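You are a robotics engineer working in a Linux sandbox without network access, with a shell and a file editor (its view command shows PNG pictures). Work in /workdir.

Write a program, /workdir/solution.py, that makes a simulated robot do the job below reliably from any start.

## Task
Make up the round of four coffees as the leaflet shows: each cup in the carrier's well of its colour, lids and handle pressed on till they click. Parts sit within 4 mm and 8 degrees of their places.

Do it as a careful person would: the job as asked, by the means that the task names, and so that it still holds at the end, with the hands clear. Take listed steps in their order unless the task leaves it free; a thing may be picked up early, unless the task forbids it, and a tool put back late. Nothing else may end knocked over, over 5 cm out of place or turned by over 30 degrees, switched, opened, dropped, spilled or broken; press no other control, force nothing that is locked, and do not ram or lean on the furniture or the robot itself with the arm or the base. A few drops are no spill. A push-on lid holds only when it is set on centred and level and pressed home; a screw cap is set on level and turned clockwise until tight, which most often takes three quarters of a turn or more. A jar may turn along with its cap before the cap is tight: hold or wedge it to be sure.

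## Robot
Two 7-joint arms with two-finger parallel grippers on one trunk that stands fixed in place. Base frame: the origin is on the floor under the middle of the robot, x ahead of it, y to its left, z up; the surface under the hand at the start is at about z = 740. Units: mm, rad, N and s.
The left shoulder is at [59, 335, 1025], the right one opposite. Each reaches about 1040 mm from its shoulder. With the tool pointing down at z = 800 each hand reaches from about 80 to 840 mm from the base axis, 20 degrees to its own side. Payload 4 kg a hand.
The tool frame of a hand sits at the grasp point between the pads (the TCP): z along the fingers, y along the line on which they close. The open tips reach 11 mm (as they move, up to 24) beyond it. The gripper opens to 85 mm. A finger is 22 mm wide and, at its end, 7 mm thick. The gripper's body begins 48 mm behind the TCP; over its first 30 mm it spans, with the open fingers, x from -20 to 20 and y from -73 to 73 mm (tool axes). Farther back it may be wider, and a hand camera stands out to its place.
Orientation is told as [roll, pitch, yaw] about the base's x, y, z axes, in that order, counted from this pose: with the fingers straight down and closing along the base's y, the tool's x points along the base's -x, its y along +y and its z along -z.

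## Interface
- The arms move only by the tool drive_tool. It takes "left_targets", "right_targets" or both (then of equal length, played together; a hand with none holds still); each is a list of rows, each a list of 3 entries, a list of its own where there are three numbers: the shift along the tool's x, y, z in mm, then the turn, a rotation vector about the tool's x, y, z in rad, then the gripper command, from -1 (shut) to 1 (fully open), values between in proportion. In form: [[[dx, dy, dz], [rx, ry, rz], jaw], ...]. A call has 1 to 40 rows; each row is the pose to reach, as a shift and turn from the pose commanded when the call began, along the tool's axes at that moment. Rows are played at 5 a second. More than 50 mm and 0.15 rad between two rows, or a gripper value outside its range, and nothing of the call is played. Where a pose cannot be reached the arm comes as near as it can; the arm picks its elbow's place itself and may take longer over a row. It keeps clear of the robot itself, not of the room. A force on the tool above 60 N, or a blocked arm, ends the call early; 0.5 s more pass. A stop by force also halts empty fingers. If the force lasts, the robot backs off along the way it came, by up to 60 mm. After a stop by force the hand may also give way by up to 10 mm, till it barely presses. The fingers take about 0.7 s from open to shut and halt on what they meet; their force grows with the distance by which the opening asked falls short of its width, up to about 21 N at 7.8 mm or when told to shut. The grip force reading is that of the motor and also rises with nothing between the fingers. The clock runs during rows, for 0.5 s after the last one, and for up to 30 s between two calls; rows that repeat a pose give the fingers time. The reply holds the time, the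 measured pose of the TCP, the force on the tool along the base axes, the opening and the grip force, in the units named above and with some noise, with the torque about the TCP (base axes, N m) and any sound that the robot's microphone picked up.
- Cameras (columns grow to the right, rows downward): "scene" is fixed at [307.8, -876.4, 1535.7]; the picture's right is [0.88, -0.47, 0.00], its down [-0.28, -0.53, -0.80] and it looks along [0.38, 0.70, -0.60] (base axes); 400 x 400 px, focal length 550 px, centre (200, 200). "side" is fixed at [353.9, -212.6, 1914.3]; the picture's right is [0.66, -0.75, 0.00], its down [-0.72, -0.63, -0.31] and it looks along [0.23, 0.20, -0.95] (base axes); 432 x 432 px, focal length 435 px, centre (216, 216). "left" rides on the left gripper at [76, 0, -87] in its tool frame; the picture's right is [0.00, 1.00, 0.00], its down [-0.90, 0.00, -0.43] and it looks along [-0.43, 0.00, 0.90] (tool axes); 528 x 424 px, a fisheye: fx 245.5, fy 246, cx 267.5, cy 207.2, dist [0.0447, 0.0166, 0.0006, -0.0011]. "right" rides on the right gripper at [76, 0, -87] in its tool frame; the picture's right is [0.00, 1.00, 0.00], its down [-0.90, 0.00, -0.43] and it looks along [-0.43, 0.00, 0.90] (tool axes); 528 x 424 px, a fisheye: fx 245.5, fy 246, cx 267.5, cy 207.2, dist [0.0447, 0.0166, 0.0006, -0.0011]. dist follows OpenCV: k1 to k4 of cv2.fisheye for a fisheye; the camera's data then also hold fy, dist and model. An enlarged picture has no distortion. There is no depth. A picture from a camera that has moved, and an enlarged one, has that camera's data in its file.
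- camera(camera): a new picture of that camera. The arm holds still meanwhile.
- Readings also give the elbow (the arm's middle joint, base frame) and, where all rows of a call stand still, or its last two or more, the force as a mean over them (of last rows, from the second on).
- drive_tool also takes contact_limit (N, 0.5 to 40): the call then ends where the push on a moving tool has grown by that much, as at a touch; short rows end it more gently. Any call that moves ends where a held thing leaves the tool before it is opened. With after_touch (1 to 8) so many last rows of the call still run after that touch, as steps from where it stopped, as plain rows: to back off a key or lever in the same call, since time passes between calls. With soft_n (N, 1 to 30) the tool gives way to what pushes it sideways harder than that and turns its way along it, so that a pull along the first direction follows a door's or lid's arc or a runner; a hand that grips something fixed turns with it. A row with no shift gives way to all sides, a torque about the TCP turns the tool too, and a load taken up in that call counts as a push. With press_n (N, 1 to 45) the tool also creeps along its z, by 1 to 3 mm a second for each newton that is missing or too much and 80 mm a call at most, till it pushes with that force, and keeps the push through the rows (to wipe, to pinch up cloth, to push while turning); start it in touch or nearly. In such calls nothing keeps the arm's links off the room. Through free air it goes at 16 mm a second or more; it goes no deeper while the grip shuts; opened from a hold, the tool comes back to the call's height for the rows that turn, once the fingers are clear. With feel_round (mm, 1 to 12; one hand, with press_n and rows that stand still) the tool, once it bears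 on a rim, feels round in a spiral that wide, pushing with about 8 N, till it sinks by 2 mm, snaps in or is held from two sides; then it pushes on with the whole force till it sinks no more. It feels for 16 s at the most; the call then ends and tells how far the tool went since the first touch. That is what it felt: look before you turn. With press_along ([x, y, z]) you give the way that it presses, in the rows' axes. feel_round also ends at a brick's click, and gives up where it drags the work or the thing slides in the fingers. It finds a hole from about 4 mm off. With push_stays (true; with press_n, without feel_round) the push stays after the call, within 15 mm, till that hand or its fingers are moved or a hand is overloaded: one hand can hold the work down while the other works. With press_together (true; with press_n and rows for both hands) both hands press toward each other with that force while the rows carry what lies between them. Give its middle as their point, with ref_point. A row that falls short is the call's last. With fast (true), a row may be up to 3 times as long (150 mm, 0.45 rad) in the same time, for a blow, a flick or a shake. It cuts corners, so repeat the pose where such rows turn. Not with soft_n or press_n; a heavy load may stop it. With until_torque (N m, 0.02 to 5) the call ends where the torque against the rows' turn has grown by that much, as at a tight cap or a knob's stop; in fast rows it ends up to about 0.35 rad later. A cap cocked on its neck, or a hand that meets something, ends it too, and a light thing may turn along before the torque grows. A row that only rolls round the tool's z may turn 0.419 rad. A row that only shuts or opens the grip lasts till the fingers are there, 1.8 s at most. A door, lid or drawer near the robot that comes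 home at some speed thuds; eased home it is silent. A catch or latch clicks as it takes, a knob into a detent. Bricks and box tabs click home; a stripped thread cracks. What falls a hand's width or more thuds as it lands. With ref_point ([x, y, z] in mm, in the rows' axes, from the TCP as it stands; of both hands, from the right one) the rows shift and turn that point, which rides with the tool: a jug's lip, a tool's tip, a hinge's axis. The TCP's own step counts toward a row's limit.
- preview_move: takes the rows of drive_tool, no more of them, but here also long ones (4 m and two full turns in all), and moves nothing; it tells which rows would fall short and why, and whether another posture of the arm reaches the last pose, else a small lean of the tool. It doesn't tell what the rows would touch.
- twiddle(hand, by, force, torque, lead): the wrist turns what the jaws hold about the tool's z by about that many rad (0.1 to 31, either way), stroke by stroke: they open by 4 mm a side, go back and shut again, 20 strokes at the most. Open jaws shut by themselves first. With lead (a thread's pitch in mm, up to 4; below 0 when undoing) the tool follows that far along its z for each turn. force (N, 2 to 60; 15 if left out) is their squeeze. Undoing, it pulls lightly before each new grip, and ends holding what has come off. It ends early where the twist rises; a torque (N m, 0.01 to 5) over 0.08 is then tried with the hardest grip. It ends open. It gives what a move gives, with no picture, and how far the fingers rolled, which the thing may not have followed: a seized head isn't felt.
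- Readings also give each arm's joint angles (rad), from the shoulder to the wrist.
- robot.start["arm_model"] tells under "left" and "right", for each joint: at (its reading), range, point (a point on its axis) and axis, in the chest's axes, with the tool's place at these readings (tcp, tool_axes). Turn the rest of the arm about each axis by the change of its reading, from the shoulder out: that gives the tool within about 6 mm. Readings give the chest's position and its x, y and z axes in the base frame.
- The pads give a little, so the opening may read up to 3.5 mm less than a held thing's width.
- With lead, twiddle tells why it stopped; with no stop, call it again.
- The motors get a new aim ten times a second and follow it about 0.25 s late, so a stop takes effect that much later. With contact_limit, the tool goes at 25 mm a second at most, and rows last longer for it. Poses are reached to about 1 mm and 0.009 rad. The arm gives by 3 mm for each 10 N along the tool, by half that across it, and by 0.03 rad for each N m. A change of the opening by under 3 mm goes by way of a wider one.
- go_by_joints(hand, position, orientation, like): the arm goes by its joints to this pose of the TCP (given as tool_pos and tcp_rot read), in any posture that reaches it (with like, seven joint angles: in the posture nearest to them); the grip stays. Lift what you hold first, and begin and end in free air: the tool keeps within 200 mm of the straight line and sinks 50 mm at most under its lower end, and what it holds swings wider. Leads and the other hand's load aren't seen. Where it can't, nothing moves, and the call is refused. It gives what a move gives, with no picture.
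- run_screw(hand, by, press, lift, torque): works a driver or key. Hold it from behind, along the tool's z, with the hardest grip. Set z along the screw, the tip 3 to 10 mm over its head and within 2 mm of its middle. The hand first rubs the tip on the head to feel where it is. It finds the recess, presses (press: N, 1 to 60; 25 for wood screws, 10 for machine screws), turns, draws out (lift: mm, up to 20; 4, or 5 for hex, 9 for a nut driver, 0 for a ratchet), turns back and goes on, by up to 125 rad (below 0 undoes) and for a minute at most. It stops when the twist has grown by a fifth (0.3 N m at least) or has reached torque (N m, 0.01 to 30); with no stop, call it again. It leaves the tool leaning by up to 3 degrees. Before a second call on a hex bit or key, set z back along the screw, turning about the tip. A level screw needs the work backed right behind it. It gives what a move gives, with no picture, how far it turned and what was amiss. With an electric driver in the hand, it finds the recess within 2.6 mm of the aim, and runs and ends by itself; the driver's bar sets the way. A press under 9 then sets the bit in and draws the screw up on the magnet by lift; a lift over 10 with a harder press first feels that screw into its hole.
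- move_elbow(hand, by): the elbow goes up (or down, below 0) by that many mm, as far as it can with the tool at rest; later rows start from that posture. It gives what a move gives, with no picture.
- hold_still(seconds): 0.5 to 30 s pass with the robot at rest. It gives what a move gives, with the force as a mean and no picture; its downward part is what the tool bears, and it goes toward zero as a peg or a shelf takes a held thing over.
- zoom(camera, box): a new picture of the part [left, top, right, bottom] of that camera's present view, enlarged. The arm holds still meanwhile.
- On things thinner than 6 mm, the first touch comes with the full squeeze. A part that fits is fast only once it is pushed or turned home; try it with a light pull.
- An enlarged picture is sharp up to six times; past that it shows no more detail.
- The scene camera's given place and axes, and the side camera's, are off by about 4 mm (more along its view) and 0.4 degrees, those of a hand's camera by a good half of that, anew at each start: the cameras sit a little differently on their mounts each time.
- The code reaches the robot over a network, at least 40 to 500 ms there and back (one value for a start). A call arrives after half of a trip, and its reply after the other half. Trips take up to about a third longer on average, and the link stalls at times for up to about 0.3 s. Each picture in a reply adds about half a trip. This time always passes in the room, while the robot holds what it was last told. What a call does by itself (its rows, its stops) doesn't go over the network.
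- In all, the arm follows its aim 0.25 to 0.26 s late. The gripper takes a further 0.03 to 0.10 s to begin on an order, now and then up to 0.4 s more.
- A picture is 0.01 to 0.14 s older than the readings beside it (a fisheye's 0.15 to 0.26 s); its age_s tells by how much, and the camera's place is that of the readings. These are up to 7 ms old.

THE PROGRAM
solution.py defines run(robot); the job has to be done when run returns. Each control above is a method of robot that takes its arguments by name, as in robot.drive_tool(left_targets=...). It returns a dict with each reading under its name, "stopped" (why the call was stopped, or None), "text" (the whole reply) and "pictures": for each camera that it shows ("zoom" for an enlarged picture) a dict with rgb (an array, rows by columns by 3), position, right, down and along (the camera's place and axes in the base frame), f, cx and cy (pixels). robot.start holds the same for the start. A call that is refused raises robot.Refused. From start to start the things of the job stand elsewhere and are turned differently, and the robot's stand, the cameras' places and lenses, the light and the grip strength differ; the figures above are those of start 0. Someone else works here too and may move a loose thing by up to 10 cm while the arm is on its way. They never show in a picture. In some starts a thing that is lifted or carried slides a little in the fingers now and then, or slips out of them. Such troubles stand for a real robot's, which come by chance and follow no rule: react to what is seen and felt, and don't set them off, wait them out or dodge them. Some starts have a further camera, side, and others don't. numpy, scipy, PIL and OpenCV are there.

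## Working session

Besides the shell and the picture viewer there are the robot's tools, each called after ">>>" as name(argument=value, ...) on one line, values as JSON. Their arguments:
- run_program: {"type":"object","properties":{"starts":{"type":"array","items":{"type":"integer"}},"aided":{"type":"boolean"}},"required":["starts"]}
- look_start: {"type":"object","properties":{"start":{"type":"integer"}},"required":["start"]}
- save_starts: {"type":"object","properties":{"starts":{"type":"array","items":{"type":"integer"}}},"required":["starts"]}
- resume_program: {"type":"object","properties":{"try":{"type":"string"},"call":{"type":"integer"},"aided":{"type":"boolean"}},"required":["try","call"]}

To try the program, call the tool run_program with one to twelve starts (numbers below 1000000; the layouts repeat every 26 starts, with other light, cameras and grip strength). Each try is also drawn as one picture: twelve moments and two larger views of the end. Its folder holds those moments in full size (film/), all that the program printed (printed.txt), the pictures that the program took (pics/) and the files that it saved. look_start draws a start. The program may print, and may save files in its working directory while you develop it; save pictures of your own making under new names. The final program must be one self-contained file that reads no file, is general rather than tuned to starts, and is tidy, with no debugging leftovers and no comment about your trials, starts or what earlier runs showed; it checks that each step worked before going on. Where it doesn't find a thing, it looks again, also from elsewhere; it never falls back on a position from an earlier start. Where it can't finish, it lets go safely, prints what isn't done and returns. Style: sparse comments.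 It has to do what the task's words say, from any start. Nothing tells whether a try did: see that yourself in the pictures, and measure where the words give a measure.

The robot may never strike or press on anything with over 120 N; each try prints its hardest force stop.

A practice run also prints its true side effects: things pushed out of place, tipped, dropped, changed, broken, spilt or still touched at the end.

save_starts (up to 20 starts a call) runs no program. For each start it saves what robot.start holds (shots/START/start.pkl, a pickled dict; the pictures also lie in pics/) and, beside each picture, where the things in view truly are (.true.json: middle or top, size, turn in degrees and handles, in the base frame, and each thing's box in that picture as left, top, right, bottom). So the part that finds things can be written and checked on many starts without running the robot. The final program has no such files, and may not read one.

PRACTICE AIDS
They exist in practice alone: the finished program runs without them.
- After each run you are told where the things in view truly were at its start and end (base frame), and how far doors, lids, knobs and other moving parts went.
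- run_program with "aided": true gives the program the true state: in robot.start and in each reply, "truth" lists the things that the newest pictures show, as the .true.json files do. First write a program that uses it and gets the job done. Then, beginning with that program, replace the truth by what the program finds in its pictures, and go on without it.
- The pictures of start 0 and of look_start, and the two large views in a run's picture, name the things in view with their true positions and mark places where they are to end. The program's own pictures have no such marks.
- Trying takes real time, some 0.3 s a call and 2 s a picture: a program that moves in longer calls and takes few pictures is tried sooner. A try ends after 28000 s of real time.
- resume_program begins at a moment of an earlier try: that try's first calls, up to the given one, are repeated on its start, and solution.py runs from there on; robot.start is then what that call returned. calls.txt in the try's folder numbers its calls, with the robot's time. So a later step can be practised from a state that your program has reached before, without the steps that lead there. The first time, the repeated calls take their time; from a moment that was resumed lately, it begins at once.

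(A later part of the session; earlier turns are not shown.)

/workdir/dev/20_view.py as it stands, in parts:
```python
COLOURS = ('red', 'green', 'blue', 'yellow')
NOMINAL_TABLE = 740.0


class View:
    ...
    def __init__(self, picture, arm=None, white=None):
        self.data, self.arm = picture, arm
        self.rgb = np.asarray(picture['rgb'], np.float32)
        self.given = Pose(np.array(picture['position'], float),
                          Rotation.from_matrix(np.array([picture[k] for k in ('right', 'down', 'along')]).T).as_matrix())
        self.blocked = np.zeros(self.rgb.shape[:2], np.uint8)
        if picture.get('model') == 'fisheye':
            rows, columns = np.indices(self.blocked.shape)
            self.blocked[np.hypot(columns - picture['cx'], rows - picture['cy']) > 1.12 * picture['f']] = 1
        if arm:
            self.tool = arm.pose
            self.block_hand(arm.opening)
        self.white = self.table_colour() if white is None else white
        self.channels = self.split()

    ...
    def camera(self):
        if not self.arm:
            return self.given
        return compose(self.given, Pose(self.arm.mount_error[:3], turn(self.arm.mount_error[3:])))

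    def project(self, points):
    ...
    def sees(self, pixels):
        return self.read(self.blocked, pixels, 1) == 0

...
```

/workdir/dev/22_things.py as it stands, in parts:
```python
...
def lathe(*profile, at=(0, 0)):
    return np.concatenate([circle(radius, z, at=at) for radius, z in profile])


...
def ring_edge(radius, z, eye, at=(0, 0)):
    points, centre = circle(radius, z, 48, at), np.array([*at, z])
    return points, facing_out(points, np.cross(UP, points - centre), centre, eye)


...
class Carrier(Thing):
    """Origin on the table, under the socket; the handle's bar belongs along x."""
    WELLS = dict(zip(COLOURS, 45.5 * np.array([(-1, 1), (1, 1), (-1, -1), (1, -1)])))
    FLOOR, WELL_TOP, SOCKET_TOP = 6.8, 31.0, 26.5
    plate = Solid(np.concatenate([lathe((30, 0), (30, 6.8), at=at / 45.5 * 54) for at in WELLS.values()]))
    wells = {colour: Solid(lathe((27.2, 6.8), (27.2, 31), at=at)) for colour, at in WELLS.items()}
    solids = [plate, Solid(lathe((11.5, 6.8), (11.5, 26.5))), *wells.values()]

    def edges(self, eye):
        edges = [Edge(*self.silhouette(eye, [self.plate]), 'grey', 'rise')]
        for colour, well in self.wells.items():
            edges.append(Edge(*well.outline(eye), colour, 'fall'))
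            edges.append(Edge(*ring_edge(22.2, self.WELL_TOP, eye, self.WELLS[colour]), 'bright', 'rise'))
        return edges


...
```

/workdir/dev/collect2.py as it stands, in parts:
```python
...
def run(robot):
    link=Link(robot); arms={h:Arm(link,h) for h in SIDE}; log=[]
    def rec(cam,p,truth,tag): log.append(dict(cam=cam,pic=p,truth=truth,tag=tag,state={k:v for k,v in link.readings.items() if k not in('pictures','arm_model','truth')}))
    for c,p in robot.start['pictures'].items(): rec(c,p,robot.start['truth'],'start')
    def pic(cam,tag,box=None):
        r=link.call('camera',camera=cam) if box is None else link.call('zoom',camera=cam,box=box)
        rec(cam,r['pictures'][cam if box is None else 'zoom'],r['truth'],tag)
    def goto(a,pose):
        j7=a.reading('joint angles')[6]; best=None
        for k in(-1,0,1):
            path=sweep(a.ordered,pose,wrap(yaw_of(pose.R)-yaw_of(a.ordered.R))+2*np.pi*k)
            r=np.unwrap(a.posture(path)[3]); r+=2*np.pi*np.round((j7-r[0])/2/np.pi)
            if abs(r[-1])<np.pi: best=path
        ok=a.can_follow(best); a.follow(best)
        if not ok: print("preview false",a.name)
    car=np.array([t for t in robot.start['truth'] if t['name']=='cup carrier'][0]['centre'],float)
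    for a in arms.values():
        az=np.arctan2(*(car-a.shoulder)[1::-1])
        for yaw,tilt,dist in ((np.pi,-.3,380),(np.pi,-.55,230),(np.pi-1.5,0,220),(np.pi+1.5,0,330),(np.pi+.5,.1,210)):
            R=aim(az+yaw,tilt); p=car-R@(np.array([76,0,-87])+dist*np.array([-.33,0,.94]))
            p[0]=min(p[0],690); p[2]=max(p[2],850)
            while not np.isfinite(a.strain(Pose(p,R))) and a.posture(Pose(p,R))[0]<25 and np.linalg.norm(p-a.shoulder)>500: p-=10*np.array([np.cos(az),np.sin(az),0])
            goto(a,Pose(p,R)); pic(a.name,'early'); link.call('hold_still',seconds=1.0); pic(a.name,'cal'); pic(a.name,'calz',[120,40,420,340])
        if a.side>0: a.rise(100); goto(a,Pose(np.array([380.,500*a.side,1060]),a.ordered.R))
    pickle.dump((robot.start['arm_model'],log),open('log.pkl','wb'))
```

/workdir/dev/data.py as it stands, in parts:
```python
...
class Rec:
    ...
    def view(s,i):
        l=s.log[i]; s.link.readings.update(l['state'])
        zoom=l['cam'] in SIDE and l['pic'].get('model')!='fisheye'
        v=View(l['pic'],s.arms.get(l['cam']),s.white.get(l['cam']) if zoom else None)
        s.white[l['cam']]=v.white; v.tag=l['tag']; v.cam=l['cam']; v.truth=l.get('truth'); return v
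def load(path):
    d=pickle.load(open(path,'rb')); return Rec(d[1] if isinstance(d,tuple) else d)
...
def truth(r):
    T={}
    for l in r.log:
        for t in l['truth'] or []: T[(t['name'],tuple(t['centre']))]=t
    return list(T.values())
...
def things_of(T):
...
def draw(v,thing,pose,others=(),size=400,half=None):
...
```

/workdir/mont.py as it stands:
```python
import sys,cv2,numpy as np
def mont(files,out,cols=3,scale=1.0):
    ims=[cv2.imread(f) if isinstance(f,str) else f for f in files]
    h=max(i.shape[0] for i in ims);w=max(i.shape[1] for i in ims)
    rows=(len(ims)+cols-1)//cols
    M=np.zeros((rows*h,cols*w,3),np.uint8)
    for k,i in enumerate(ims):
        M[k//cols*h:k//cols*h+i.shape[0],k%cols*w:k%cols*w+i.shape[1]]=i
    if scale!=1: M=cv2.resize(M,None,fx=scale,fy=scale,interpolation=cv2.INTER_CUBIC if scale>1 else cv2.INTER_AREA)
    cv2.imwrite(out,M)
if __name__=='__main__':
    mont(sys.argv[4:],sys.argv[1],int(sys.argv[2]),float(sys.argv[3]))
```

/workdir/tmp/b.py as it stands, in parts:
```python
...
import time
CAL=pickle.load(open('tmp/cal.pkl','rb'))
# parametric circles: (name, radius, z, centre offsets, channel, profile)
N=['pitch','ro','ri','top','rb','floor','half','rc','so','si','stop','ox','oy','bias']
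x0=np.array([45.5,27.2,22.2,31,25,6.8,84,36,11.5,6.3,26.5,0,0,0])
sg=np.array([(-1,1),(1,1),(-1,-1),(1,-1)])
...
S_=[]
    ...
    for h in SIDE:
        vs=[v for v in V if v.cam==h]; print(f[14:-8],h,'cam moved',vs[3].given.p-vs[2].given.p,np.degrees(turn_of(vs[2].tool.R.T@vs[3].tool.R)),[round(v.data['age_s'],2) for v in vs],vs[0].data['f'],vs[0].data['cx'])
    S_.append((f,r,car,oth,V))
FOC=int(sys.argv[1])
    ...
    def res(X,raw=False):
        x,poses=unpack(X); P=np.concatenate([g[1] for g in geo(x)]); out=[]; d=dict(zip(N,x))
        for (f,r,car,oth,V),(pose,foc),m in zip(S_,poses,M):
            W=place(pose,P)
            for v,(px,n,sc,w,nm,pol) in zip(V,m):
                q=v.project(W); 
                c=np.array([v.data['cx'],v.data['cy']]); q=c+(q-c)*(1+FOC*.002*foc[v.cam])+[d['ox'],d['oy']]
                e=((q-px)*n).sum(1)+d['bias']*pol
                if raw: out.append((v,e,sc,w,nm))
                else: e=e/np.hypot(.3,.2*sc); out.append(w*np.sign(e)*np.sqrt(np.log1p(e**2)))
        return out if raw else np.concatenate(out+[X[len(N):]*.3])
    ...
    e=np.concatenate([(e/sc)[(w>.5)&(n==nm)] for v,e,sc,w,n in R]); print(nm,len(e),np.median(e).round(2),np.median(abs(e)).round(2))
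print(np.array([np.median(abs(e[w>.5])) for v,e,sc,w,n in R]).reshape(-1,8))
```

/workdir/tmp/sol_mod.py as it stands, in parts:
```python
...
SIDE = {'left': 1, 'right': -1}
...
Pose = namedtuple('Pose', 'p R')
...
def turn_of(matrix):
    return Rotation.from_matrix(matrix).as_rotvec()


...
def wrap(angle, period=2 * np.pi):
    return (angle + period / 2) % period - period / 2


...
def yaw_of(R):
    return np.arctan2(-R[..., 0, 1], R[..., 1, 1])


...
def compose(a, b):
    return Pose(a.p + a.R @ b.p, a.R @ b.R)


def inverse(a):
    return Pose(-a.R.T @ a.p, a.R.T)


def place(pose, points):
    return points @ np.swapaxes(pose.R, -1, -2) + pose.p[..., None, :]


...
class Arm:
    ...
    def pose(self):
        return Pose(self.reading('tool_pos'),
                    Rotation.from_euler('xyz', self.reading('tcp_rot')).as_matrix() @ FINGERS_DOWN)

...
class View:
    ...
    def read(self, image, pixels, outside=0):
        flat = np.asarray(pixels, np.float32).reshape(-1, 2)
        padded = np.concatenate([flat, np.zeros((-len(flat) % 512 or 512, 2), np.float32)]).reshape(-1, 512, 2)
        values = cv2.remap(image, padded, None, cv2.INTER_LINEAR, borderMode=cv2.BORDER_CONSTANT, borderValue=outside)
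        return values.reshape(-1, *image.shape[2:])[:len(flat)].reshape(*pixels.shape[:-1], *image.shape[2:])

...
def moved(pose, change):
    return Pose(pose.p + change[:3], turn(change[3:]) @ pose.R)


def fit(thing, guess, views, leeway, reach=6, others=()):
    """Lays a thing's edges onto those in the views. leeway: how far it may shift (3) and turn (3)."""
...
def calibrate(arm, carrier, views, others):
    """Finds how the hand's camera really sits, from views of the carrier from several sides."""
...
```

>>> run_program(starts=[0,3,8], aided=true)

```text
start 0: the program crashed; ended at 35 s after 32 calls; force stops 0; side effects: none; picture: runs/010_start0/film.png
truly, at the start (base frame, mm): cup carrier middle [672.0, 1.0, 755.0], turned -91.0 degrees; red espresso cup middle [800.0, 215.0, 767.0], turned -83.0 degrees; green espresso cup middle [601.0, 141.0, 767.0], turned -72.0 degrees; blue espresso cup middle [501.0, 34.0, 767.0], turned 42.0 degrees; yellow espresso cup middle [635.0, 320.0, 785.0], turned 62.0 degrees; espresso lid middle [772.0, -179.0, 748.0], turned -179.0 degrees; espresso lid middle [638.0, -220.0, 748.0], turned -32.0 degrees; espresso lid middle [748.0, -403.0, 748.0], turned -131.0 degrees; espresso lid middle [915.0, -269.0, 748.0], turned 106.0 degrees; carrier handle middle [488.0, -196.0, 748.0], turned 17.0 degrees
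truly, at the end (base frame, mm): cup carrier middle [672.0, 1.0, 755.0], turned -91.0 degrees; red espresso cup middle [800.0, 215.0, 767.0], turned -83.0 degrees; green espresso cup middle [601.0, 141.0, 767.0], turned -72.0 degrees; blue espresso cup middle [501.0, 34.0, 767.0], turned 42.0 degrees; yellow espresso cup middle [635.0, 320.0, 785.0], turned 62.0 degrees; espresso lid middle [772.0, -179.0, 748.0], turned -179.0 degrees; espresso lid middle [638.0, -220.0, 748.0], turned -32.0 degrees; espresso lid middle [748.0, -403.0, 748.0], turned -131.0 degrees; espresso lid middle [915.0, -269.0, 748.0], turned 106.0 degrees; carrier handle middle [488.0, -196.0, 748.0], turned 17.0 degrees; leaflet middle [959.0, 25.0, 873.0], turned -92.0 degrees
Traceback (most recent call last):
  File "solution.py", line 286, in run
    if a.side>0: a.rise(100); goto(a,Pose(np.array([380.,500*a.side,1060]),a.ordered.R))
                 ~~~~~~^^^^^
  File "solution.py", line 239, in rise
    self.move(shifted(self.ordered, by * UP), step)
    ~~~~~~~~~^^^^^^^^^^^^^^^^^^^^^^^^^^^^^^^^^^^^^^
  File "solution.py", line 236, in move
    self.follow(sweep(self.ordered, pose), step)
    ~~~~~~~~~~~^^^^^^^^^^^^^^^^^^^^^^^^^^^^^^^^^
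  File "solution.py", line 230, in follow
    if not self.play(paced(path, step, ramp=ramp)):
           ~~~~~~~~~^^^^^^^^^^^^^^^^^^^^^^^^^^^^^^
  File "solution.py", line 222, in play
    raise Setback(f'the {self.name} arm fell short')
<run_path>.Setback: the left arm fell short

start 3: the program crashed; ended at 37 s after 32 calls; force stops 0; side effects: none; picture: runs/010_start3/film.png
truly, at the start (base frame, mm): cup carrier middle [689.0, -89.0, 755.0], turned -96.0 degrees; red espresso cup middle [467.0, 206.0, 767.0], turned 43.0 degrees; green espresso cup middle [540.0, -83.0, 767.0], turned -67.0 degrees; blue espresso cup middle [487.0, 57.0, 767.0], turned -39.0 degrees; yellow espresso cup middle [740.0, 234.0, 767.0], turned -24.0 degrees; espresso lid middle [551.0, 14.0, 748.0], turned -6.0 degrees; espresso lid middle [702.0, -289.0, 748.0], turned -42.0 degrees; espresso lid middle [458.0, -132.0, 748.0], turned -114.0 degrees; espresso lid middle [675.0, -396.0, 748.0], turned -49.0 degrees; carrier handle middle [441.0, -281.0, 748.0], turned -12.0 degrees
truly, at the end (base frame, mm): cup carrier middle [689.0, -89.0, 755.0], turned -96.0 degrees; red espresso cup middle [467.0, 206.0, 767.0], turned 43.0 degrees; green espresso cup middle [540.0, -83.0, 767.0], turned -67.0 degrees; blue espresso cup middle [487.0, 57.0, 767.0], turned -39.0 degrees; yellow espresso cup middle [740.0, 234.0, 767.0], turned -24.0 degrees; espresso lid middle [551.0, 14.0, 748.0], turned -6.0 degrees; espresso lid middle [702.0, -289.0, 748.0], turned -42.0 degrees; espresso lid middle [458.0, -132.0, 748.0], turned -114.0 degrees; espresso lid middle [675.0, -396.0, 748.0], turned -49.0 degrees; carrier handle middle [441.0, -281.0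, 748.0], turned -12.0 degrees; leaflet middle [907.0, -10.0, 873.0], turned -86.0 degrees
Traceback (most recent call last):
  File "solution.py", line 286, in run
    if a.side>0: a.rise(100); goto(a,Pose(np.array([380.,500*a.side,1060]),a.ordered.R))
                 ~~~~~~^^^^^
  File "solution.py", line 239, in rise
    self.move(shifted(self.ordered, by * UP), step)
    ~~~~~~~~~^^^^^^^^^^^^^^^^^^^^^^^^^^^^^^^^^^^^^^
  File "solution.py", line 236, in move
    self.follow(sweep(self.ordered, pose), step)
    ~~~~~~~~~~~^^^^^^^^^^^^^^^^^^^^^^^^^^^^^^^^^
  File "solution.py", line 230, in follow
    if not self.play(paced(path, step, ramp=ramp)):
           ~~~~~~~~~^^^^^^^^^^^^^^^^^^^^^^^^^^^^^^
  File "solution.py", line 222, in play
    raise Setback(f'the {self.name} arm fell short')
<run_path>.Setback: the left arm fell short

start 8: the program crashed; ended at 35 s after 32 calls; force stops 0; side effects: none; picture: runs/010_start8/film.png
truly, at the start (base frame, mm): cup carrier middle [634.0, -56.0, 755.0], turned -89.0 degrees; red espresso cup middle [480.0, -99.0, 767.0], turned 88.0 degrees; green espresso cup middle [478.0, 50.0, 767.0], turned -4.0 degrees; blue espresso cup middle [685.0, 105.0, 767.0], turned 133.0 degrees; yellow espresso cup middle [548.0, 208.0, 785.0], turned -52.0 degrees; espresso lid middle [748.0, 98.0, 748.0], turned -167.0 degrees; espresso lid middle [803.0, -338.0, 748.0], turned -154.0 degrees; espresso lid middle [686.0, -201.0, 748.0], turned -133.0 degrees; espresso lid middle [603.0, -347.0, 748.0], turned 165.0 degrees; carrier handle middle [528.0, -226.0, 748.0], turned -8.0 degrees; leaflet middle [905.0, -40.0, 873.0], turned -88.0 degrees
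truly, at the end (base frame, mm): cup carrier middle [634.0, -56.0, 755.0], turned -89.0 degrees; red espresso cup middle [480.0, -99.0, 767.0], turned 88.0 degrees; green espresso cup middle [478.0, 50.0, 767.0], turned -4.0 degrees; blue espresso cup middle [685.0, 105.0, 767.0], turned 133.0 degrees; yellow espresso cup middle [548.0, 208.0, 785.0], turned -52.0 degrees; espresso lid middle [748.0, 98.0, 748.0], turned -167.0 degrees; espresso lid middle [803.0, -338.0, 748.0], turned -154.0 degrees; espresso lid middle [686.0, -201.0, 748.0], turned -133.0 degrees; espresso lid middle [603.0, -347.0, 748.0], turned 165.0 degrees; carrier handle middle [528.0, -226.0, 748.0], turned -8.0 degrees; leaflet middle [905.0, -40.0, 873.0], turned -88.0 degrees
Traceback (most recent call last):
  File "solution.py", line 286, in run
    if a.side>0: a.rise(100); goto(a,Pose(np.array([380.,500*a.side,1060]),a.ordered.R))
                 ~~~~~~^^^^^
  File "solution.py", line 239, in rise
    self.move(shifted(self.ordered, by * UP), step)
    ~~~~~~~~~^^^^^^^^^^^^^^^^^^^^^^^^^^^^^^^^^^^^^^
  File "solution.py", line 236, in move
    self.follow(sweep(self.ordered, pose), step)
    ~~~~~~~~~~~^^^^^^^^^^^^^^^^^^^^^^^^^^^^^^^^^
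  File "solution.py", line 230, in follow
    if not self.play(paced(path, step, ramp=ramp)):
           ~~~~~~~~~^^^^^^^^^^^^^^^^^^^^^^^^^^^^^^
  File "solution.py", line 222, in play
    raise Setback(f'the {self.name} arm fell short')
<run_path>.Setback: the left arm fell short
```

```bash
cd /workdir && sed -i 's/a.rise(100); //; s/^    pickle.dump(/        pickle.dump(/' dev/collect2.py && cat dev/10_core.py dev/collect2.py > solution.py
```

```text
(no output)
```

>>> run_program(starts=[0,3,8], aided=true)

```text
start 0: the program ran to its end; ended at 68 s after 65 calls; force stops 0; side effects: none; picture: runs/011_start0/film.png
truly, at the start (base frame, mm): cup carrier middle [672.0, 1.0, 755.0], turned -91.0 degrees; red espresso cup middle [800.0, 215.0, 767.0], turned -83.0 degrees; green espresso cup middle [601.0, 141.0, 767.0], turned -72.0 degrees; blue espresso cup middle [501.0, 34.0, 767.0], turned 42.0 degrees; yellow espresso cup middle [635.0, 320.0, 785.0], turned 62.0 degrees; espresso lid middle [772.0, -179.0, 748.0], turned -179.0 degrees; espresso lid middle [638.0, -220.0, 748.0], turned -32.0 degrees; espresso lid middle [748.0, -403.0, 748.0], turned -131.0 degrees; espresso lid middle [915.0, -269.0, 748.0], turned 106.0 degrees; carrier handle middle [488.0, -196.0, 748.0], turned 17.0 degrees
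truly, at the end (base frame, mm): cup carrier middle [672.0, 1.0, 755.0], turned -91.0 degrees; red espresso cup middle [800.0, 215.0, 767.0], turned -83.0 degrees; green espresso cup middle [601.0, 141.0, 767.0], turned -72.0 degrees; blue espresso cup middle [501.0, 34.0, 767.0], turned 42.0 degrees; yellow espresso cup middle [635.0, 320.0, 785.0], turned 62.0 degrees; espresso lid middle [772.0, -179.0, 748.0], turned -179.0 degrees; espresso lid middle [638.0, -220.0, 748.0], turned -32.0 degrees; espresso lid middle [748.0, -403.0, 748.0], turned -131.0 degrees; espresso lid middle [915.0, -269.0, 748.0], turned 106.0 degrees; carrier handle middle [488.0, -196.0, 748.0], turned 17.0 degrees; leaflet middle [959.0, 25.0, 873.0], turned -92.0 degrees

start 3: the program ran to its end; ended at 72 s after 64 calls; force stops 0; side effects: none; picture: runs/011_start3/film.png
truly, at the start (base frame, mm): cup carrier middle [689.0, -89.0, 755.0], turned -96.0 degrees; red espresso cup middle [467.0, 206.0, 767.0], turned 43.0 degrees; green espresso cup middle [540.0, -83.0, 767.0], turned -67.0 degrees; blue espresso cup middle [487.0, 57.0, 767.0], turned -39.0 degrees; yellow espresso cup middle [740.0, 234.0, 767.0], turned -24.0 degrees; espresso lid middle [551.0, 14.0, 748.0], turned -6.0 degrees; espresso lid middle [702.0, -289.0, 748.0], turned -42.0 degrees; espresso lid middle [458.0, -132.0, 748.0], turned -114.0 degrees; espresso lid middle [675.0, -396.0, 748.0], turned -49.0 degrees; carrier handle middle [441.0, -281.0, 748.0], turned -12.0 degrees
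truly, at the end (base frame, mm): cup carrier middle [689.0, -89.0, 755.0], turned -96.0 degrees; red espresso cup middle [467.0, 206.0, 767.0], turned 43.0 degrees; green espresso cup middle [540.0, -83.0, 767.0], turned -67.0 degrees; blue espresso cup middle [487.0, 57.0, 767.0], turned -39.0 degrees; yellow espresso cup middle [740.0, 234.0, 767.0], turned -24.0 degrees; espresso lid middle [551.0, 14.0, 748.0], turned -6.0 degrees; espresso lid middle [702.0, -289.0, 748.0], turned -42.0 degrees; espresso lid middle [458.0, -132.0, 748.0], turned -114.0 degrees; espresso lid middle [675.0, -396.0, 748.0], turned -49.0 degrees; carrier handle middle [441.0, -281.0, 748.0], turned -12.0 degrees; leaflet middle [907.0, -10.0, 873.0], turned -86.0 degrees

start 8: the program ran to its end; ended at 66 s after 64 calls; force stops 0; side effects: none; picture: runs/011_start8/film.png
truly, at the start (base frame, mm): cup carrier middle [634.0, -56.0, 755.0], turned -89.0 degrees; red espresso cup middle [480.0, -99.0, 767.0], turned 88.0 degrees; green espresso cup middle [478.0, 50.0, 767.0], turned -4.0 degrees; blue espresso cup middle [685.0, 105.0, 767.0], turned 133.0 degrees; yellow espresso cup middle [548.0, 208.0, 785.0], turned -52.0 degrees; espresso lid middle [748.0, 98.0, 748.0], turned -167.0 degrees; espresso lid middle [803.0, -338.0, 748.0], turned -154.0 degrees; espresso lid middle [686.0, -201.0, 748.0], turned -133.0 degrees; espresso lid middle [603.0, -347.0, 748.0], turned 165.0 degrees; carrier handle middle [528.0, -226.0, 748.0], turned -8.0 degrees; leaflet middle [905.0, -40.0, 873.0], turned -88.0 degrees
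truly, at the end (base frame, mm): cup carrier middle [634.0, -56.0, 755.0], turned -89.0 degrees; red espresso cup middle [480.0, -99.0, 767.0], turned 88.0 degrees; green espresso cup middle [478.0, 50.0, 767.0], turned -4.0 degrees; blue espresso cup middle [685.0, 105.0, 767.0], turned 133.0 degrees; yellow espresso cup middle [548.0, 208.0, 785.0], turned -52.0 degrees; espresso lid middle [748.0, 98.0, 748.0], turned -167.0 degrees; espresso lid middle [803.0, -338.0, 748.0], turned -154.0 degrees; espresso lid middle [686.0, -201.0, 748.0], turned -133.0 degrees; espresso lid middle [603.0, -347.0, 748.0], turned 165.0 degrees; carrier handle middle [528.0, -226.0, 748.0], turned -8.0 degrees; leaflet middle [905.0, -40.0, 873.0], turned -88.0 degrees
```

```bash
cd /workdir && export PYTHONPATH=dev:$PYTHONPATH OMP_NUM_THREADS=1 OPENBLAS_NUM_THREADS=1 && python3 - <<'E'
s=open('tmp/b.py').read()
s=s.replace("CAL=pickle.load(open('tmp/cal.pkl','rb'))","COLL=sorted(glob.glob('/workdir/runs/011_*/log.pkl')); CAL={}")
s=s.replace("x0=np.array([45.5,27.2,22.2,31,25,6.8,84,36,11.5,6.3,26.5,0,0,0])","N+=['zx','zy']; x0=np.array([45.3,27,22,31,27,6,83,34.5,11.2,6.7,26,0,0,0,0,0])")
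a=s.index("        vs=[v for v in V if v.cam==h]"); b=s.index("    S_.append")
s=s[:a]+"""        vs=[v for v in V if v.cam==h and v.tag=='cal']; F=calibrate(r.arms[h],car,vs,oth); CAL[f,h]=r.arms[h].mount_error.copy()
        ear=[r.view(i) for i,l in enumerate(r.log) if l['tag']=='early' and l['cam']==h]
        print(f[14:-8],h,F.pose.p-car.pose.p,'early miss',np.array([np.linalg.norm(fit(car,F.pose,[a],[5,5,0,0,0,.1],3,oth).pose.p-fit(car,F.pose,[b],[5,5,0,0,0,.1],3,oth).pose.p) for a,b in zip(ear,vs)]))
"""+s[b:]
s=s.replace("+[d['ox'],d['oy']]","+([d['ox'],d['oy']] if v.tag=='cal' else [d['zx'],d['zy']])").replace("reshape(-1,8)","reshape(-1,10)")
open('tmp/b.py','w').write(s)
E
time python3 tmp/b.py 0; python3 -c "
from data import *
r=load('runs/011_start0/log.pkl'); print({k:v for k,v in r.log[6]['pic'].items() if k!='rgb'}); print({k:v for k,v in r.log[5]['pic'].items() if k!='rgb'})"
```

```text
011_start0 left [ 0.25 -0.07 -0.24] early miss [0.8  0.58 0.23 0.51 0.56]
011_start0 right [ 0.88 -0.61 -0.05] early miss [0.84 0.88 0.74 0.64 0.16]
011_start3 left [-0.04  0.83  0.48] early miss [1.06 0.4  0.19 0.57 0.32]
011_start3 right [-1.17  0.82 -0.35] early miss [0.85 0.51 0.27 0.13 0.45]
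011_start8 left [ 0.05  0.32 -0.24] early miss [0.33 0.84 0.22 0.15 0.07]
011_start8 right [-0.09 -0.93 -0.74] early miss [0.74 1.6  0.73 0.34 0.09]
{'pitch': 46.02, 'ro': 27.42, 'ri': 22.49, 'top': 30.21, 'rb': 28.03, 'floor': 5.32, 'half': 84.45, 'rc': 34.93, 'so': 11.34, 'si': 7.01, 'stop': 25.22, 'ox': -0.45, 'oy': -0.24, 'bias': -0.23, 'zx': -0.31, 'zy': -0.09} 11114.891774462658
[[-1.79 -1.99 -2.3   0.33  0.04 -3.85 -0.83  1.24  1.53 -1.67  0.15 -2.17  0.67 -0.25 -0.11  0.    0.  ]
 [ 0.81  1.97  1.44 -2.74 -0.5  -2.36  0.29 -0.59  1.27 -0.17 -0.47 -4.27 -0.95  0.84  0.67  0.    0.  ]
 [ 1.18  0.39  0.99  2.89  0.79  5.16 -0.52  0.7   0.27 -0.67 -1.82  6.74  0.1  -0.11 -0.31  0.    0.  ]]
half 4107 -0.02 0.19
rb 473 0.03 0.2
rc 2006 0.0 0.21
ri 9399 0.01 0.17
ro 5448 -0.0 0.16
si 1424 -0.0 0.24
so 386 0.01 0.19
[[0.12 0.17 0.13 0.16 0.3  0.38 0.29 0.32 0.16 0.26]
 [0.12 0.14 0.13 0.18 0.27 0.36 0.14 0.21 0.2  0.27]
 [0.14 0.11 0.15 0.26 1.43 1.82 0.67 0.88 0.18 0.24]
 [0.16 0.1  0.11 0.16 0.2  0.28 0.12 0.08 0.13 0.18]
 [0.16 0.16 0.16 0.26 0.29 0.33 0.17 0.18 0.13 0.17]
 [0.18 0.14 0.15 0.17 0.85 1.28 0.44 0.63 0.19 0.28]]
{'position': array([ 684.5,   -5.3, 1132.9]), 'right': array([-0.48, -0.88,  0.  ]), 'down': array([-0.87,  0.48,  0.14]), 'along': array([-0.13,  0.07, -0.99]), 'f': 329.5, 'cx': 258.2, 'cy': 301.2, 'age_s': 0.162}
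{'position': array([ 684.5,   -5.3, 1133. ]), 'right': array([-0.48, -0.88,  0.  ]), 'down': array([-0.87,  0.48,  0.14]), 'along': array([-0.13,  0.07, -0.99]), 'f': 245.5, 'cx': 267.5, 'cy': 207.2, 'fy': 246.0, 'dist': array([ 0.04,  0.02,  0.  , -0.  ]), 'model': 'fisheye', 'age_s': 0.182}
real	1m34.179s
user	0m53.790s
sys	0m19.566s
```

```bash
cd /workdir && export PYTHONPATH=dev:$PYTHONPATH OMP_NUM_THREADS=1 OPENBLAS_NUM_THREADS=1 && python3 - <<'E'
s=open('dev/22_things.py').read()
s=s.replace("45.5 * np.array","45.8 * np.array").replace("6.8, 31.0, 26.5","5.5, 30.5, 25.5")
s=s.replace("lathe((30, 0), (30, 6.8), at=at / 45.5 * 54)","lathe((34.8, 0), (34.8, 5.5), at=at / 45.8 * 49.2)")
s=s.replace("lathe((27.2, 6.8), (27.2, 31), at=at)","lathe((27.8, 5.5), (27.3, 30.5), at=at)").replace("lathe((11.5, 6.8), (11.5, 26.5))","lathe((11.3, 5.5), (11.3, 25.5))").replace("ring_edge(22.2,","ring_edge(22.4,")
open('dev/22_things.py','w').write(s)
E
cat > tmp/t.py <<'E'
from data import *
ims=[]
for f in sorted(glob.glob('/workdir/runs/011_*/log.pkl')):
    r=load(f); T=things_of(truth(r)); car=[t for t in T if isinstance(t,Carrier)][0]; oth=[t for t in T if t is not car]
    for h in SIDE:
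        I=[i for i,l in enumerate(r.log) if l['cam']==h and l['tag']=='cal']
        vs=[r.view(i) for i in I]
        F=calibrate(r.arms[h],car,vs,oth)
        print(f[14:-8],h,r.arms[h].mount_error*[1,1,1,57.3,57.3,57.3],'car',F.pose.p-car.pose.p,round(F.support,2))
        for i,v in zip(I,vs):
            Z=fit(car,F.pose,[v],[5,5,5,0,0,.1],3,oth); Z2=fit(car,F.pose,[r.view(i+1)],[5,5,5,0,0,.1],3,oth)
            st=r.log[i]['state']
            mount=compose(inverse(v.tool),v.given)
            print('   ',Z.pose.p-F.pose.p,'%5.2f'%np.degrees(wrap(yaw_of(Z.pose.R)-yaw_of(F.pose.R))),'%.2f'%Z.support,'z',Z2.pose.p-Z.pose.p,np.array(st[h+'_joint angles']),mount.p,np.degrees(turn_of(mount.R.T@np.array([[0,1,0],[-.9026,0,-.4305],[-.4305,0,.9026]]).T)))
E
python3 tmp/t.py
```

```text
011_start0 left [-1.68 -1.8  -1.57 -0.03  0.06 -0.29] car [ 0.32 -0.02  0.09] 0.88
    [-0.12  0.14  0.91] -0.02 0.96 z [-0.39 -0.24  0.13] [ 0.48  0.66 -0.02  1.02  0.01  1.16  0.01] [ 75.87  -0.3  -86.75] [ 0.03 -0.01  0.03]
    [ 0.03 -0.01 -0.11] -0.04 0.93 z [-0.27 -0.12  0.04] [ 0.48  0.65 -0.01  1.75  0.03  0.2  -0.02] [ 75.88   0.18 -86.66] [ 0.01  0.03 -0.02]
    [ 0.06  0.02 -0.19]  0.02 0.93 z [-0.11  0.22  0.23] [ 0.39  1.16 -0.45  0.5   0.41  1.52  1.4 ] [ 75.93  -0.1  -86.65] [ 0.01 -0.08  0.04]
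    [0.06 0.28 0.41]  0.02 0.91 z [ 0.22 -0.2   0.35] [ 0.43  1.   -0.04  0.45  0.03  1.69 -1.45] [ 75.67  -0.22 -86.7 ] [-0.07  0.    0.05]
    [-0.01 -0.1   0.1 ]  0.01 0.88 z [-0.11 -0.12  0.15] [ 0.44  1.2  -0.17  0.38  0.11  1.65 -0.5 ] [ 75.88   0.43 -86.93] [0.03 0.07 0.04]
011_start0 right [-0.54  1.07  2.   -0.27  0.08  0.08] car [ 0.9  -0.57  0.33] 0.9
    [-0.05  0.    1.07] -0.01 0.97 z [ 0.04 -0.45 -0.25] [ 0.14  0.8  -0.85  0.99  0.67  1.27 -0.34] [ 75.51   0.96 -86.76] [-0.03  0.03  0.  ]
    [-0.01  0.    0.02] -0.02 0.91 z [-0.07 -0.3   0.05] [ 0.09  0.75 -0.64  1.73  1.2   0.43 -1.01] [ 75.65   1.01 -86.8 ] [-0.02  0.09  0.04]
    [0.03 0.   0.09]  0.00 0.93 z [-0.23 -0.02  0.19] [ 0.4   1.18 -0.53  0.47  0.49  1.55 -1.63] [ 76.41  -0.14 -86.72] [0.01 0.07 0.03]
    [-0.13  0.17  0.48] -0.02 0.93 z [0.3  0.05 0.27] [ 0.41  1.09 -0.86  0.41  0.76  1.76  1.28] [ 74.91   0.09 -86.8 ] [-0.05 -0.08  0.04]
    [ 0.   -0.1  -0.24]  0.02 0.89 z [ 0.18 -0.16  0.16] [ 0.38  1.22 -0.74  0.48  0.71  1.66  0.3 ] [ 75.39   0.79 -86.75] [-0.1   0.03  0.04]
011_start3 left [ 0.32  0.98  1.18 -0.34  0.03  0.07] car [0.16 0.76 0.51] 0.86
    [ 0.19 -0.1   0.72] -0.02 0.96 z [-0.4  -0.29  0.2 ] [ 0.62  0.86  0.11  0.64 -0.09  1.35  0.04] [ 75.48   0.04 -86.66] [-0.11 -0.    0.02]
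    [-0.06  0.03  0.13]  0.02 0.93 z [-0.25  0.    0.02] [ 0.62  0.74  0.06  1.53 -0.14  0.32  0.13] [ 75.52  -0.02 -86.81] [-0.04  0.04  0.06]
    [-0.05  0.    0.08] -0.00 0.92 z [-0.19  0.18  0.37] [ 0.52  1.15 -0.28  0.48  0.26  1.53  1.44] [ 75.29   0.25 -86.55] [0.01 0.03 0.02]
    [ 0.   -0.1   0.13]  0.03 0.91 z [ 0.05 -0.15  0.14] [ 0.57  1.04  0.1   0.36 -0.09  1.74 -1.43] [ 75.95  -0.16 -86.4 ] [-0.01 -0.1  -0.05]
    [-0.06  0.02 -0.24] -0.02 0.87 z [-0.1  -0.08  0.13] [ 0.56  1.2  -0.04  0.4  -0.01  1.64 -0.48] [ 75.63  -0.43 -86.16] [-0.06 -0.08  0.06]
011_start3 right [ 0.47 -0.16  1.92  0.   -0.04 -0.18] car [-1.19  0.8   0.11] 0.89
    [-0.02  0.17  1.21]  0.02 0.96 z [ 0.12 -0.38 -0.39] [ 0.11  0.66 -0.52  1.11  0.38  1.16 -0.23] [ 74.73  -1.09 -86.79] [-0.06  0.01  0.11]
    [-0.1   0.06  0.17] -0.01 0.89 z [-0.07 -0.27 -0.01] [ 0.15  0.64 -0.31  1.82  0.88  0.23 -0.81] [ 74.52  -0.88 -87.37] [-0.11  0.01 -0.04]
    [-0.03 -0.03 -0.13] -0.01 0.92 z [-0.21  0.01  0.14] [ 0.3   1.05 -0.22  0.7   0.19  1.4  -1.57] [ 74.74   1.06 -86.32] [-0.06  0.07  0.06]
    [0.12 0.03 0.5 ]  0.00 0.93 z [0.25 0.02 0.13] [ 0.29  1.05 -0.64  0.45  0.55  1.71  1.31] [ 77.08  -0.82 -86.65] [ 0.05 -0.05 -0.05]
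    [-0.04 -0.04 -0.16]  0.01 0.90 z [ 0.09 -0.22  0.17] [ 0.3   1.21 -0.51  0.42  0.5   1.65  0.36] [ 75.41  -1.43 -86.35] [-0.02 -0.08  0.04]
011_start8 left [ 1.29  0.53  1.67  0.28  0.21 -0.13] car [ 0.08  0.34 -0.01] 0.88
    [-0.18  0.22  1.14] -0.06 0.95 z [-0.26 -0.15 -0.39] [ 0.62  0.65  0.07  1.04 -0.06  1.15  0.05] [ 75.29  -0.18 -86.63] [0.05 0.02 0.04]
    [-0.    0.01  0.11] -0.02 0.93 z [-0.27 -0.04  0.06] [ 0.6   0.63  0.02  1.77 -0.07  0.19  0.08] [ 75.93   0.03 -86.81] [ 0.1  -0.01 -0.02]
    [ 0.03  0.01 -0.22]  0.01 0.93 z [-0.11  0.09  0.11] [ 0.51  1.14 -0.36  0.52  0.32  1.51  1.41] [ 75.98   0.19 -86.3 ] [ 0.04 -0.05 -0.  ]
    [0.08 0.09 0.58]  0.08 0.91 z [ 0.19 -0.15  0.24] [ 0.55  0.99  0.07  0.48 -0.06  1.67 -1.42] [ 75.51  -0.02 -86.78] [-0.03  0.1   0.05]
    [-0.03 -0.03 -0.08] -0.01 0.88 z [-0.09 -0.13  0.13] [ 0.55  1.18 -0.08  0.43  0.03  1.62 -0.49] [ 75.81  -0.08 -86.33] [ 0.06 -0.01 -0.02]
011_start8 right [ 0.03  1.18  1.46 -0.12 -0.03 -0.11] car [-0.13 -0.95 -0.26] 0.9
    [-0.07 -0.    1.3 ]  0.03 0.96 z [-0.05 -0.44 -0.39] [ 0.13  0.57 -0.56  1.26  0.37  1.09 -0.24] [ 74.85   1.01 -86.75] [ 0.03  0.03 -0.03]
    [-0.05  0.09  0.02] -0.04 0.90 z [-0.07 -0.31  0.01] [ 0.27  0.57 -0.24  1.95  0.97  0.14 -0.92] [ 74.3    1.   -87.27] [-0.02  0.1   0.06]
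    [ 0.01 -0.01 -0.03] -0.01 0.93 z [-0.2  -0.02  0.2 ] [ 0.37  0.94 -0.19  0.94  0.16  1.28 -1.58] [ 76.61   0.77 -86.7 ] [ 0.08 -0.    0.01]
    [-0.04  0.11  0.22]  0.01 0.92 z [0.33 0.12 0.31] [ 0.28  0.97 -0.77  0.69  0.61  1.63  1.2 ] [ 74.85  -0.69 -86.8 ] [-0.03  0.11 -0.  ]
    [ 0.01 -0.13 -0.13]  0.03 0.91 z [ 0.09 -0.19  0.1 ] [ 0.3   1.09 -0.56  0.74  0.53  1.5   0.27] [ 74.53   0.35 -86.32] [0.   0.04 0.  ]
```

```bash
cd /workdir && export PYTHONPATH=dev:$PYTHONPATH OMP_NUM_THREADS=1 OPENBLAS_NUM_THREADS=1 && cat > tmp/t.py <<'E'
from data import *
for f in sorted(glob.glob('/workdir/runs/011_*/log.pkl')):
    r=load(f); T=things_of(truth(r)); car=[t for t in T if isinstance(t,Carrier)][0]; oth=[t for t in T if t is not car]
    for h in SIDE:
        I=[i for i,l in enumerate(r.log) if l['cam']==h and l['tag']=='cal']
        vs=[r.view(i) for i in I]
        A=np.concatenate([np.c_[v.tool.R,np.eye(3)] for v in vs]); b=np.concatenate([v.given.p-v.tool.p for v in vs])
        x=np.linalg.lstsq(A,b,rcond=None)[0]
        F=calibrate(r.arms[h],car,vs,oth)
        print(f[14:-8],h,'mount',x[:3],'base offset',x[3:],'rms',np.std(A@x-b).round(2),'car err',F.pose.p-car.pose.p,'minus offset',F.pose.p-car.pose.p-x[3:])
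E
python3 tmp/t.py
```

```text
011_start0 left mount [ 75.83  -0.1  -86.78] base offset [-0.01 -0.17 -0.03] rms 0.16 car err [ 0.32 -0.02  0.09] minus offset [0.33 0.15 0.12]
011_start0 right mount [ 75.65   0.02 -87.1 ] base offset [ 0.48 -0.7  -0.33] rms 0.08 car err [ 0.9  -0.57  0.33] minus offset [0.41 0.13 0.65]
011_start3 left mount [ 75.7    0.12 -86.48] base offset [-0.08  0.37 -0.  ] rms 0.14 car err [0.16 0.76 0.51] minus offset [0.24 0.39 0.52]
011_start3 right mount [ 75.91   0.17 -87.34] base offset [-1.41  0.69 -0.84] rms 0.12 car err [-1.19  0.8   0.11] minus offset [0.21 0.11 0.94]
011_start8 left mount [ 75.81  -0.05 -86.59] base offset [-0.17  0.02 -0.05] rms 0.19 car err [ 0.08  0.34 -0.01] minus offset [0.26 0.32 0.04]
011_start8 right mount [ 75.73  -0.01 -87.78] base offset [-0.3  -1.2  -1.17] rms 0.13 car err [-0.13 -0.95 -0.26] minus offset [0.17 0.25 0.91]
```

```bash
cd /workdir && export PYTHONPATH=dev:$PYTHONPATH OMP_NUM_THREADS=1 OPENBLAS_NUM_THREADS=1 && python3 - <<'E'
s=open('dev/20_view.py').read()
s=s.replace("            self.tool = arm.pose\n","            self.tool = arm.pose\n            self.given = Pose(self.tool.p + self.tool.R @ CAMERA_MOUNT, self.given.R)\n")
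s=s.replace("NOMINAL_TABLE = 740.0\n","NOMINAL_TABLE = 740.0\nCAMERA_MOUNT = np.array([76.0, 0.0, -87.0])\n")
open('dev/20_view.py','w').write(s)
E
cat > tmp/t.py <<'E'
from data import *
ims=[]; E={}; CAL={}
rng=np.random.default_rng(0)
for f in sorted(glob.glob('/workdir/runs/011_*/log.pkl')):
    r=load(f); T=things_of(truth(r)); car=[t for t in T if isinstance(t,Carrier)][0]; oth=[t for t in T if t is not car]
    for h in SIDE:
        I=[i for i,l in enumerate(r.log) if l['cam']==h and l['tag']=='cal']
        vs=[r.view(i) for i in I]
        F=calibrate(r.arms[h],car,vs,oth); CAL[f,h]=r.arms[h].mount_error.copy()
        print(f[14:-8],h,r.arms[h].mount_error*[1,1,1,57.3,57.3,57.3],'car',F.pose.p-car.pose.p,round(F.support,2))
        for i in I:
          for v in (r.view(i),r.view(i+1)):
            for t in oth:
                c=t.pose.p+t.pose.R@t.solids[-1].centre; d=np.linalg.norm(c-v.camera.p); px=v.project(place(t.pose,t.solids[-1].points))
                if d<360 and v.sees(px).mean()>.8:
                    g=moved(t.pose,np.r_[rng.normal(0,2,2),0,0,0,0])
                    lee=[5,5,8,0,0,.1*isinstance(t,Handle)]
                    Z=fit(t,g,[v],lee,6,[o for o in T if o is not t]); lee[2]=0
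                    Z0=fit(t,g,[v],lee,6,[o for o in T if o is not t])
                    E.setdefault(type(t).__name__,[]).append(np.r_[d,v.tag=='calz',Z.pose.p-t.pose.p,Z.support,Z0.pose.p-t.pose.p,Z0.support,np.degrees(turn_of(Z0.pose.R@t.pose.R.T)[2])])
                    ims.append((type(t).__name__,d-100*(v.tag=='calz'),draw(v,t,Z0.pose,size=260)))
for k,e in E.items(): e=np.array(e); print(k); print(e[np.argsort(e[:,0])][::max(1,len(e)//16)])
out=[]
for k in E: out+=[x[2] for x in sorted([x for x in ims if x[0]==k],key=lambda x:x[1])[:6]]
mont(out,'tmp/a.png',6,1)
pickle.dump(CAL,open('tmp/cal.pkl','wb'))
E
python3 tmp/t.py
```

```text
011_start0 left [-0.91 -1.65 -1.41 -0.02 -0.13 -0.14] car [0.26 0.18 0.22] 0.88
011_start0 right [-0.48  1.39  2.17 -0.29  0.1  -0.12] car [0.34 0.13 0.54] 0.9
011_start3 left [ 0.25  0.97  1.78 -0.37  0.09 -0.15] car [0.28 0.55 0.53] 0.87
011_start3 right [ 0.41  0.4   1.7   0.07  0.01 -0.25] car [0.2  0.21 0.98] 0.89
011_start8 left [ 1.33 -0.39  2.19  0.11  0.18 -0.03] car [ 0.23  0.28 -0.1 ] 0.88
011_start8 right [-0.25  2.25  0.85 -0.03  0.03 -0.18] car [0.17 0.3  1.02] 0.89
Cup
[[207.86   0.     3.28  -1.64   8.07   0.71   1.62  -0.76   0.     0.35   0.  ]
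 [227.22   0.     6.09  -0.39   8.51   0.58  -1.05   0.32   0.     0.42   0.  ]
 [244.65   1.     8.26   1.09   7.43   0.51   0.78   0.72   0.     0.25   0.  ]
 [263.22   0.     3.09  -2.66   2.35   0.44   1.3   -0.82   0.     0.44   0.  ]
 [268.22   0.    -3.78  -5.08   6.3    0.54   0.63   0.95   0.     0.52   0.  ]
 [275.43   0.     9.61  -2.87   8.41   0.34  -0.33  -1.23   0.     0.31   0.  ]
 [288.94   1.    -2.55  -0.08   0.5    0.59  -3.12  -0.19   0.     0.56   0.  ]
 [296.29   1.     0.47   2.85  -0.84   0.58   0.05   2.14   0.     0.57   0.  ]
 [302.83   1.    -0.19  -2.71  11.52   1.     0.45   0.87   0.     0.36   0.  ]
 [305.66   1.    13.15  -5.99   9.02   0.48   1.21  -0.65   0.     0.35   0.  ]
 [317.9    0.    -4.26  -1.33   7.68   0.53  -2.    -0.48   0.     0.44   0.  ]
 [318.39   0.     4.11  -1.62   9.98   0.51   1.53  -0.37   0.     0.36   0.  ]
 [320.98   0.    -6.1    0.61  -4.39   0.38   0.67  -1.08   0.     0.33   0.  ]
 [334.2    0.    -0.63  -0.73  -1.28   0.45  -1.61  -1.86   0.     0.47   0.  ]
 [347.02   0.    -0.72  -0.05   0.82   0.49  -1.03   0.38   0.     0.46   0.  ]
 [349.3    1.     6.83   4.78  12.58   0.53   0.43   0.65   0.     0.26   0.  ]
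 [355.33   1.     9.3   -2.25  13.93   0.62   0.96  -1.55   0.     0.34   0.  ]
 [356.92   1.    10.03  -0.05  13.56   0.58   1.6   -0.16   0.     0.3    0.  ]]
Lid
[[240.97   0.    -0.67  -0.46  -1.58   0.88  -0.58   0.58   0.     0.91   0.  ]
 [248.17   0.    -0.52   0.93  -2.48   0.91  -0.95  -0.65   0.     0.94   0.  ]
 [252.68   1.    -0.36  -0.59  -0.41   0.79  -0.25  -0.82   0.     0.79   0.  ]
 [255.49   0.    -1.18  -0.48  -1.12   0.92  -0.37  -0.84   0.     0.95   0.  ]
 [272.53   0.    -0.57   0.17  -0.91   0.95  -0.62   0.94   0.     0.98   0.  ]
 [274.69   1.     0.8   -0.26  -0.64   0.83   0.54   0.07   0.     0.84   0.  ]
 [296.33   0.     1.05  -1.06  -1.32   0.91   0.75  -0.08   0.     0.95   0.  ]
 [299.62   0.     0.52  -1.61  -3.79   0.93  -0.79   0.84   0.     0.96   0.  ]
 [310.16   0.    -0.23   4.46  -3.69   0.97  -1.64   1.34   0.     0.98   0.  ]
 [316.39   1.    -2.16   0.89  -2.02   0.94  -0.81  -0.82   0.     0.96   0.  ]
 [320.03   0.    -0.74  -0.43  -1.5    0.94   0.03   1.2    0.     0.97   0.  ]
 [325.68   1.     1.4   -0.47  -1.53   0.93   1.06   1.01   0.     0.93   0.  ]
 [326.79   1.    -0.27  -1.13  -0.06   0.8   -0.25  -1.13   0.     0.8    0.  ]
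 [328.26   0.     0.85   3.32  -3.57   0.95  -1.31   0.89   0.     0.99   0.  ]
 [332.73   0.    -0.01  -0.06  -1.49   0.93  -0.05   1.37   0.     0.96   0.  ]
 [334.99   0.     0.36  -0.28  -1.94   0.91  -0.73   1.28   0.     0.95   0.  ]
 [335.77   1.     0.74   2.17  -2.04   0.99  -0.6    0.18   0.     0.99   0.  ]
 [338.36   1.    -0.36  -1.34  -0.17   0.93  -0.29  -1.33   0.     0.93   0.  ]
 [352.73   1.    -0.69   1.04  -0.56   0.93  -0.99   0.94   0.     0.94   0.  ]]
Handle
[[306.28   0.     0.74  -0.6   -1.13   0.57   1.53   0.24   0.     0.56  -0.23]
 [346.77   0.     0.38  -0.94  -2.94   0.92   1.25   2.36   0.     0.87  -0.36]
 [348.65   0.    -0.22  -0.65  -2.16   0.73   1.9    1.91   0.     0.68  -0.46]]
```

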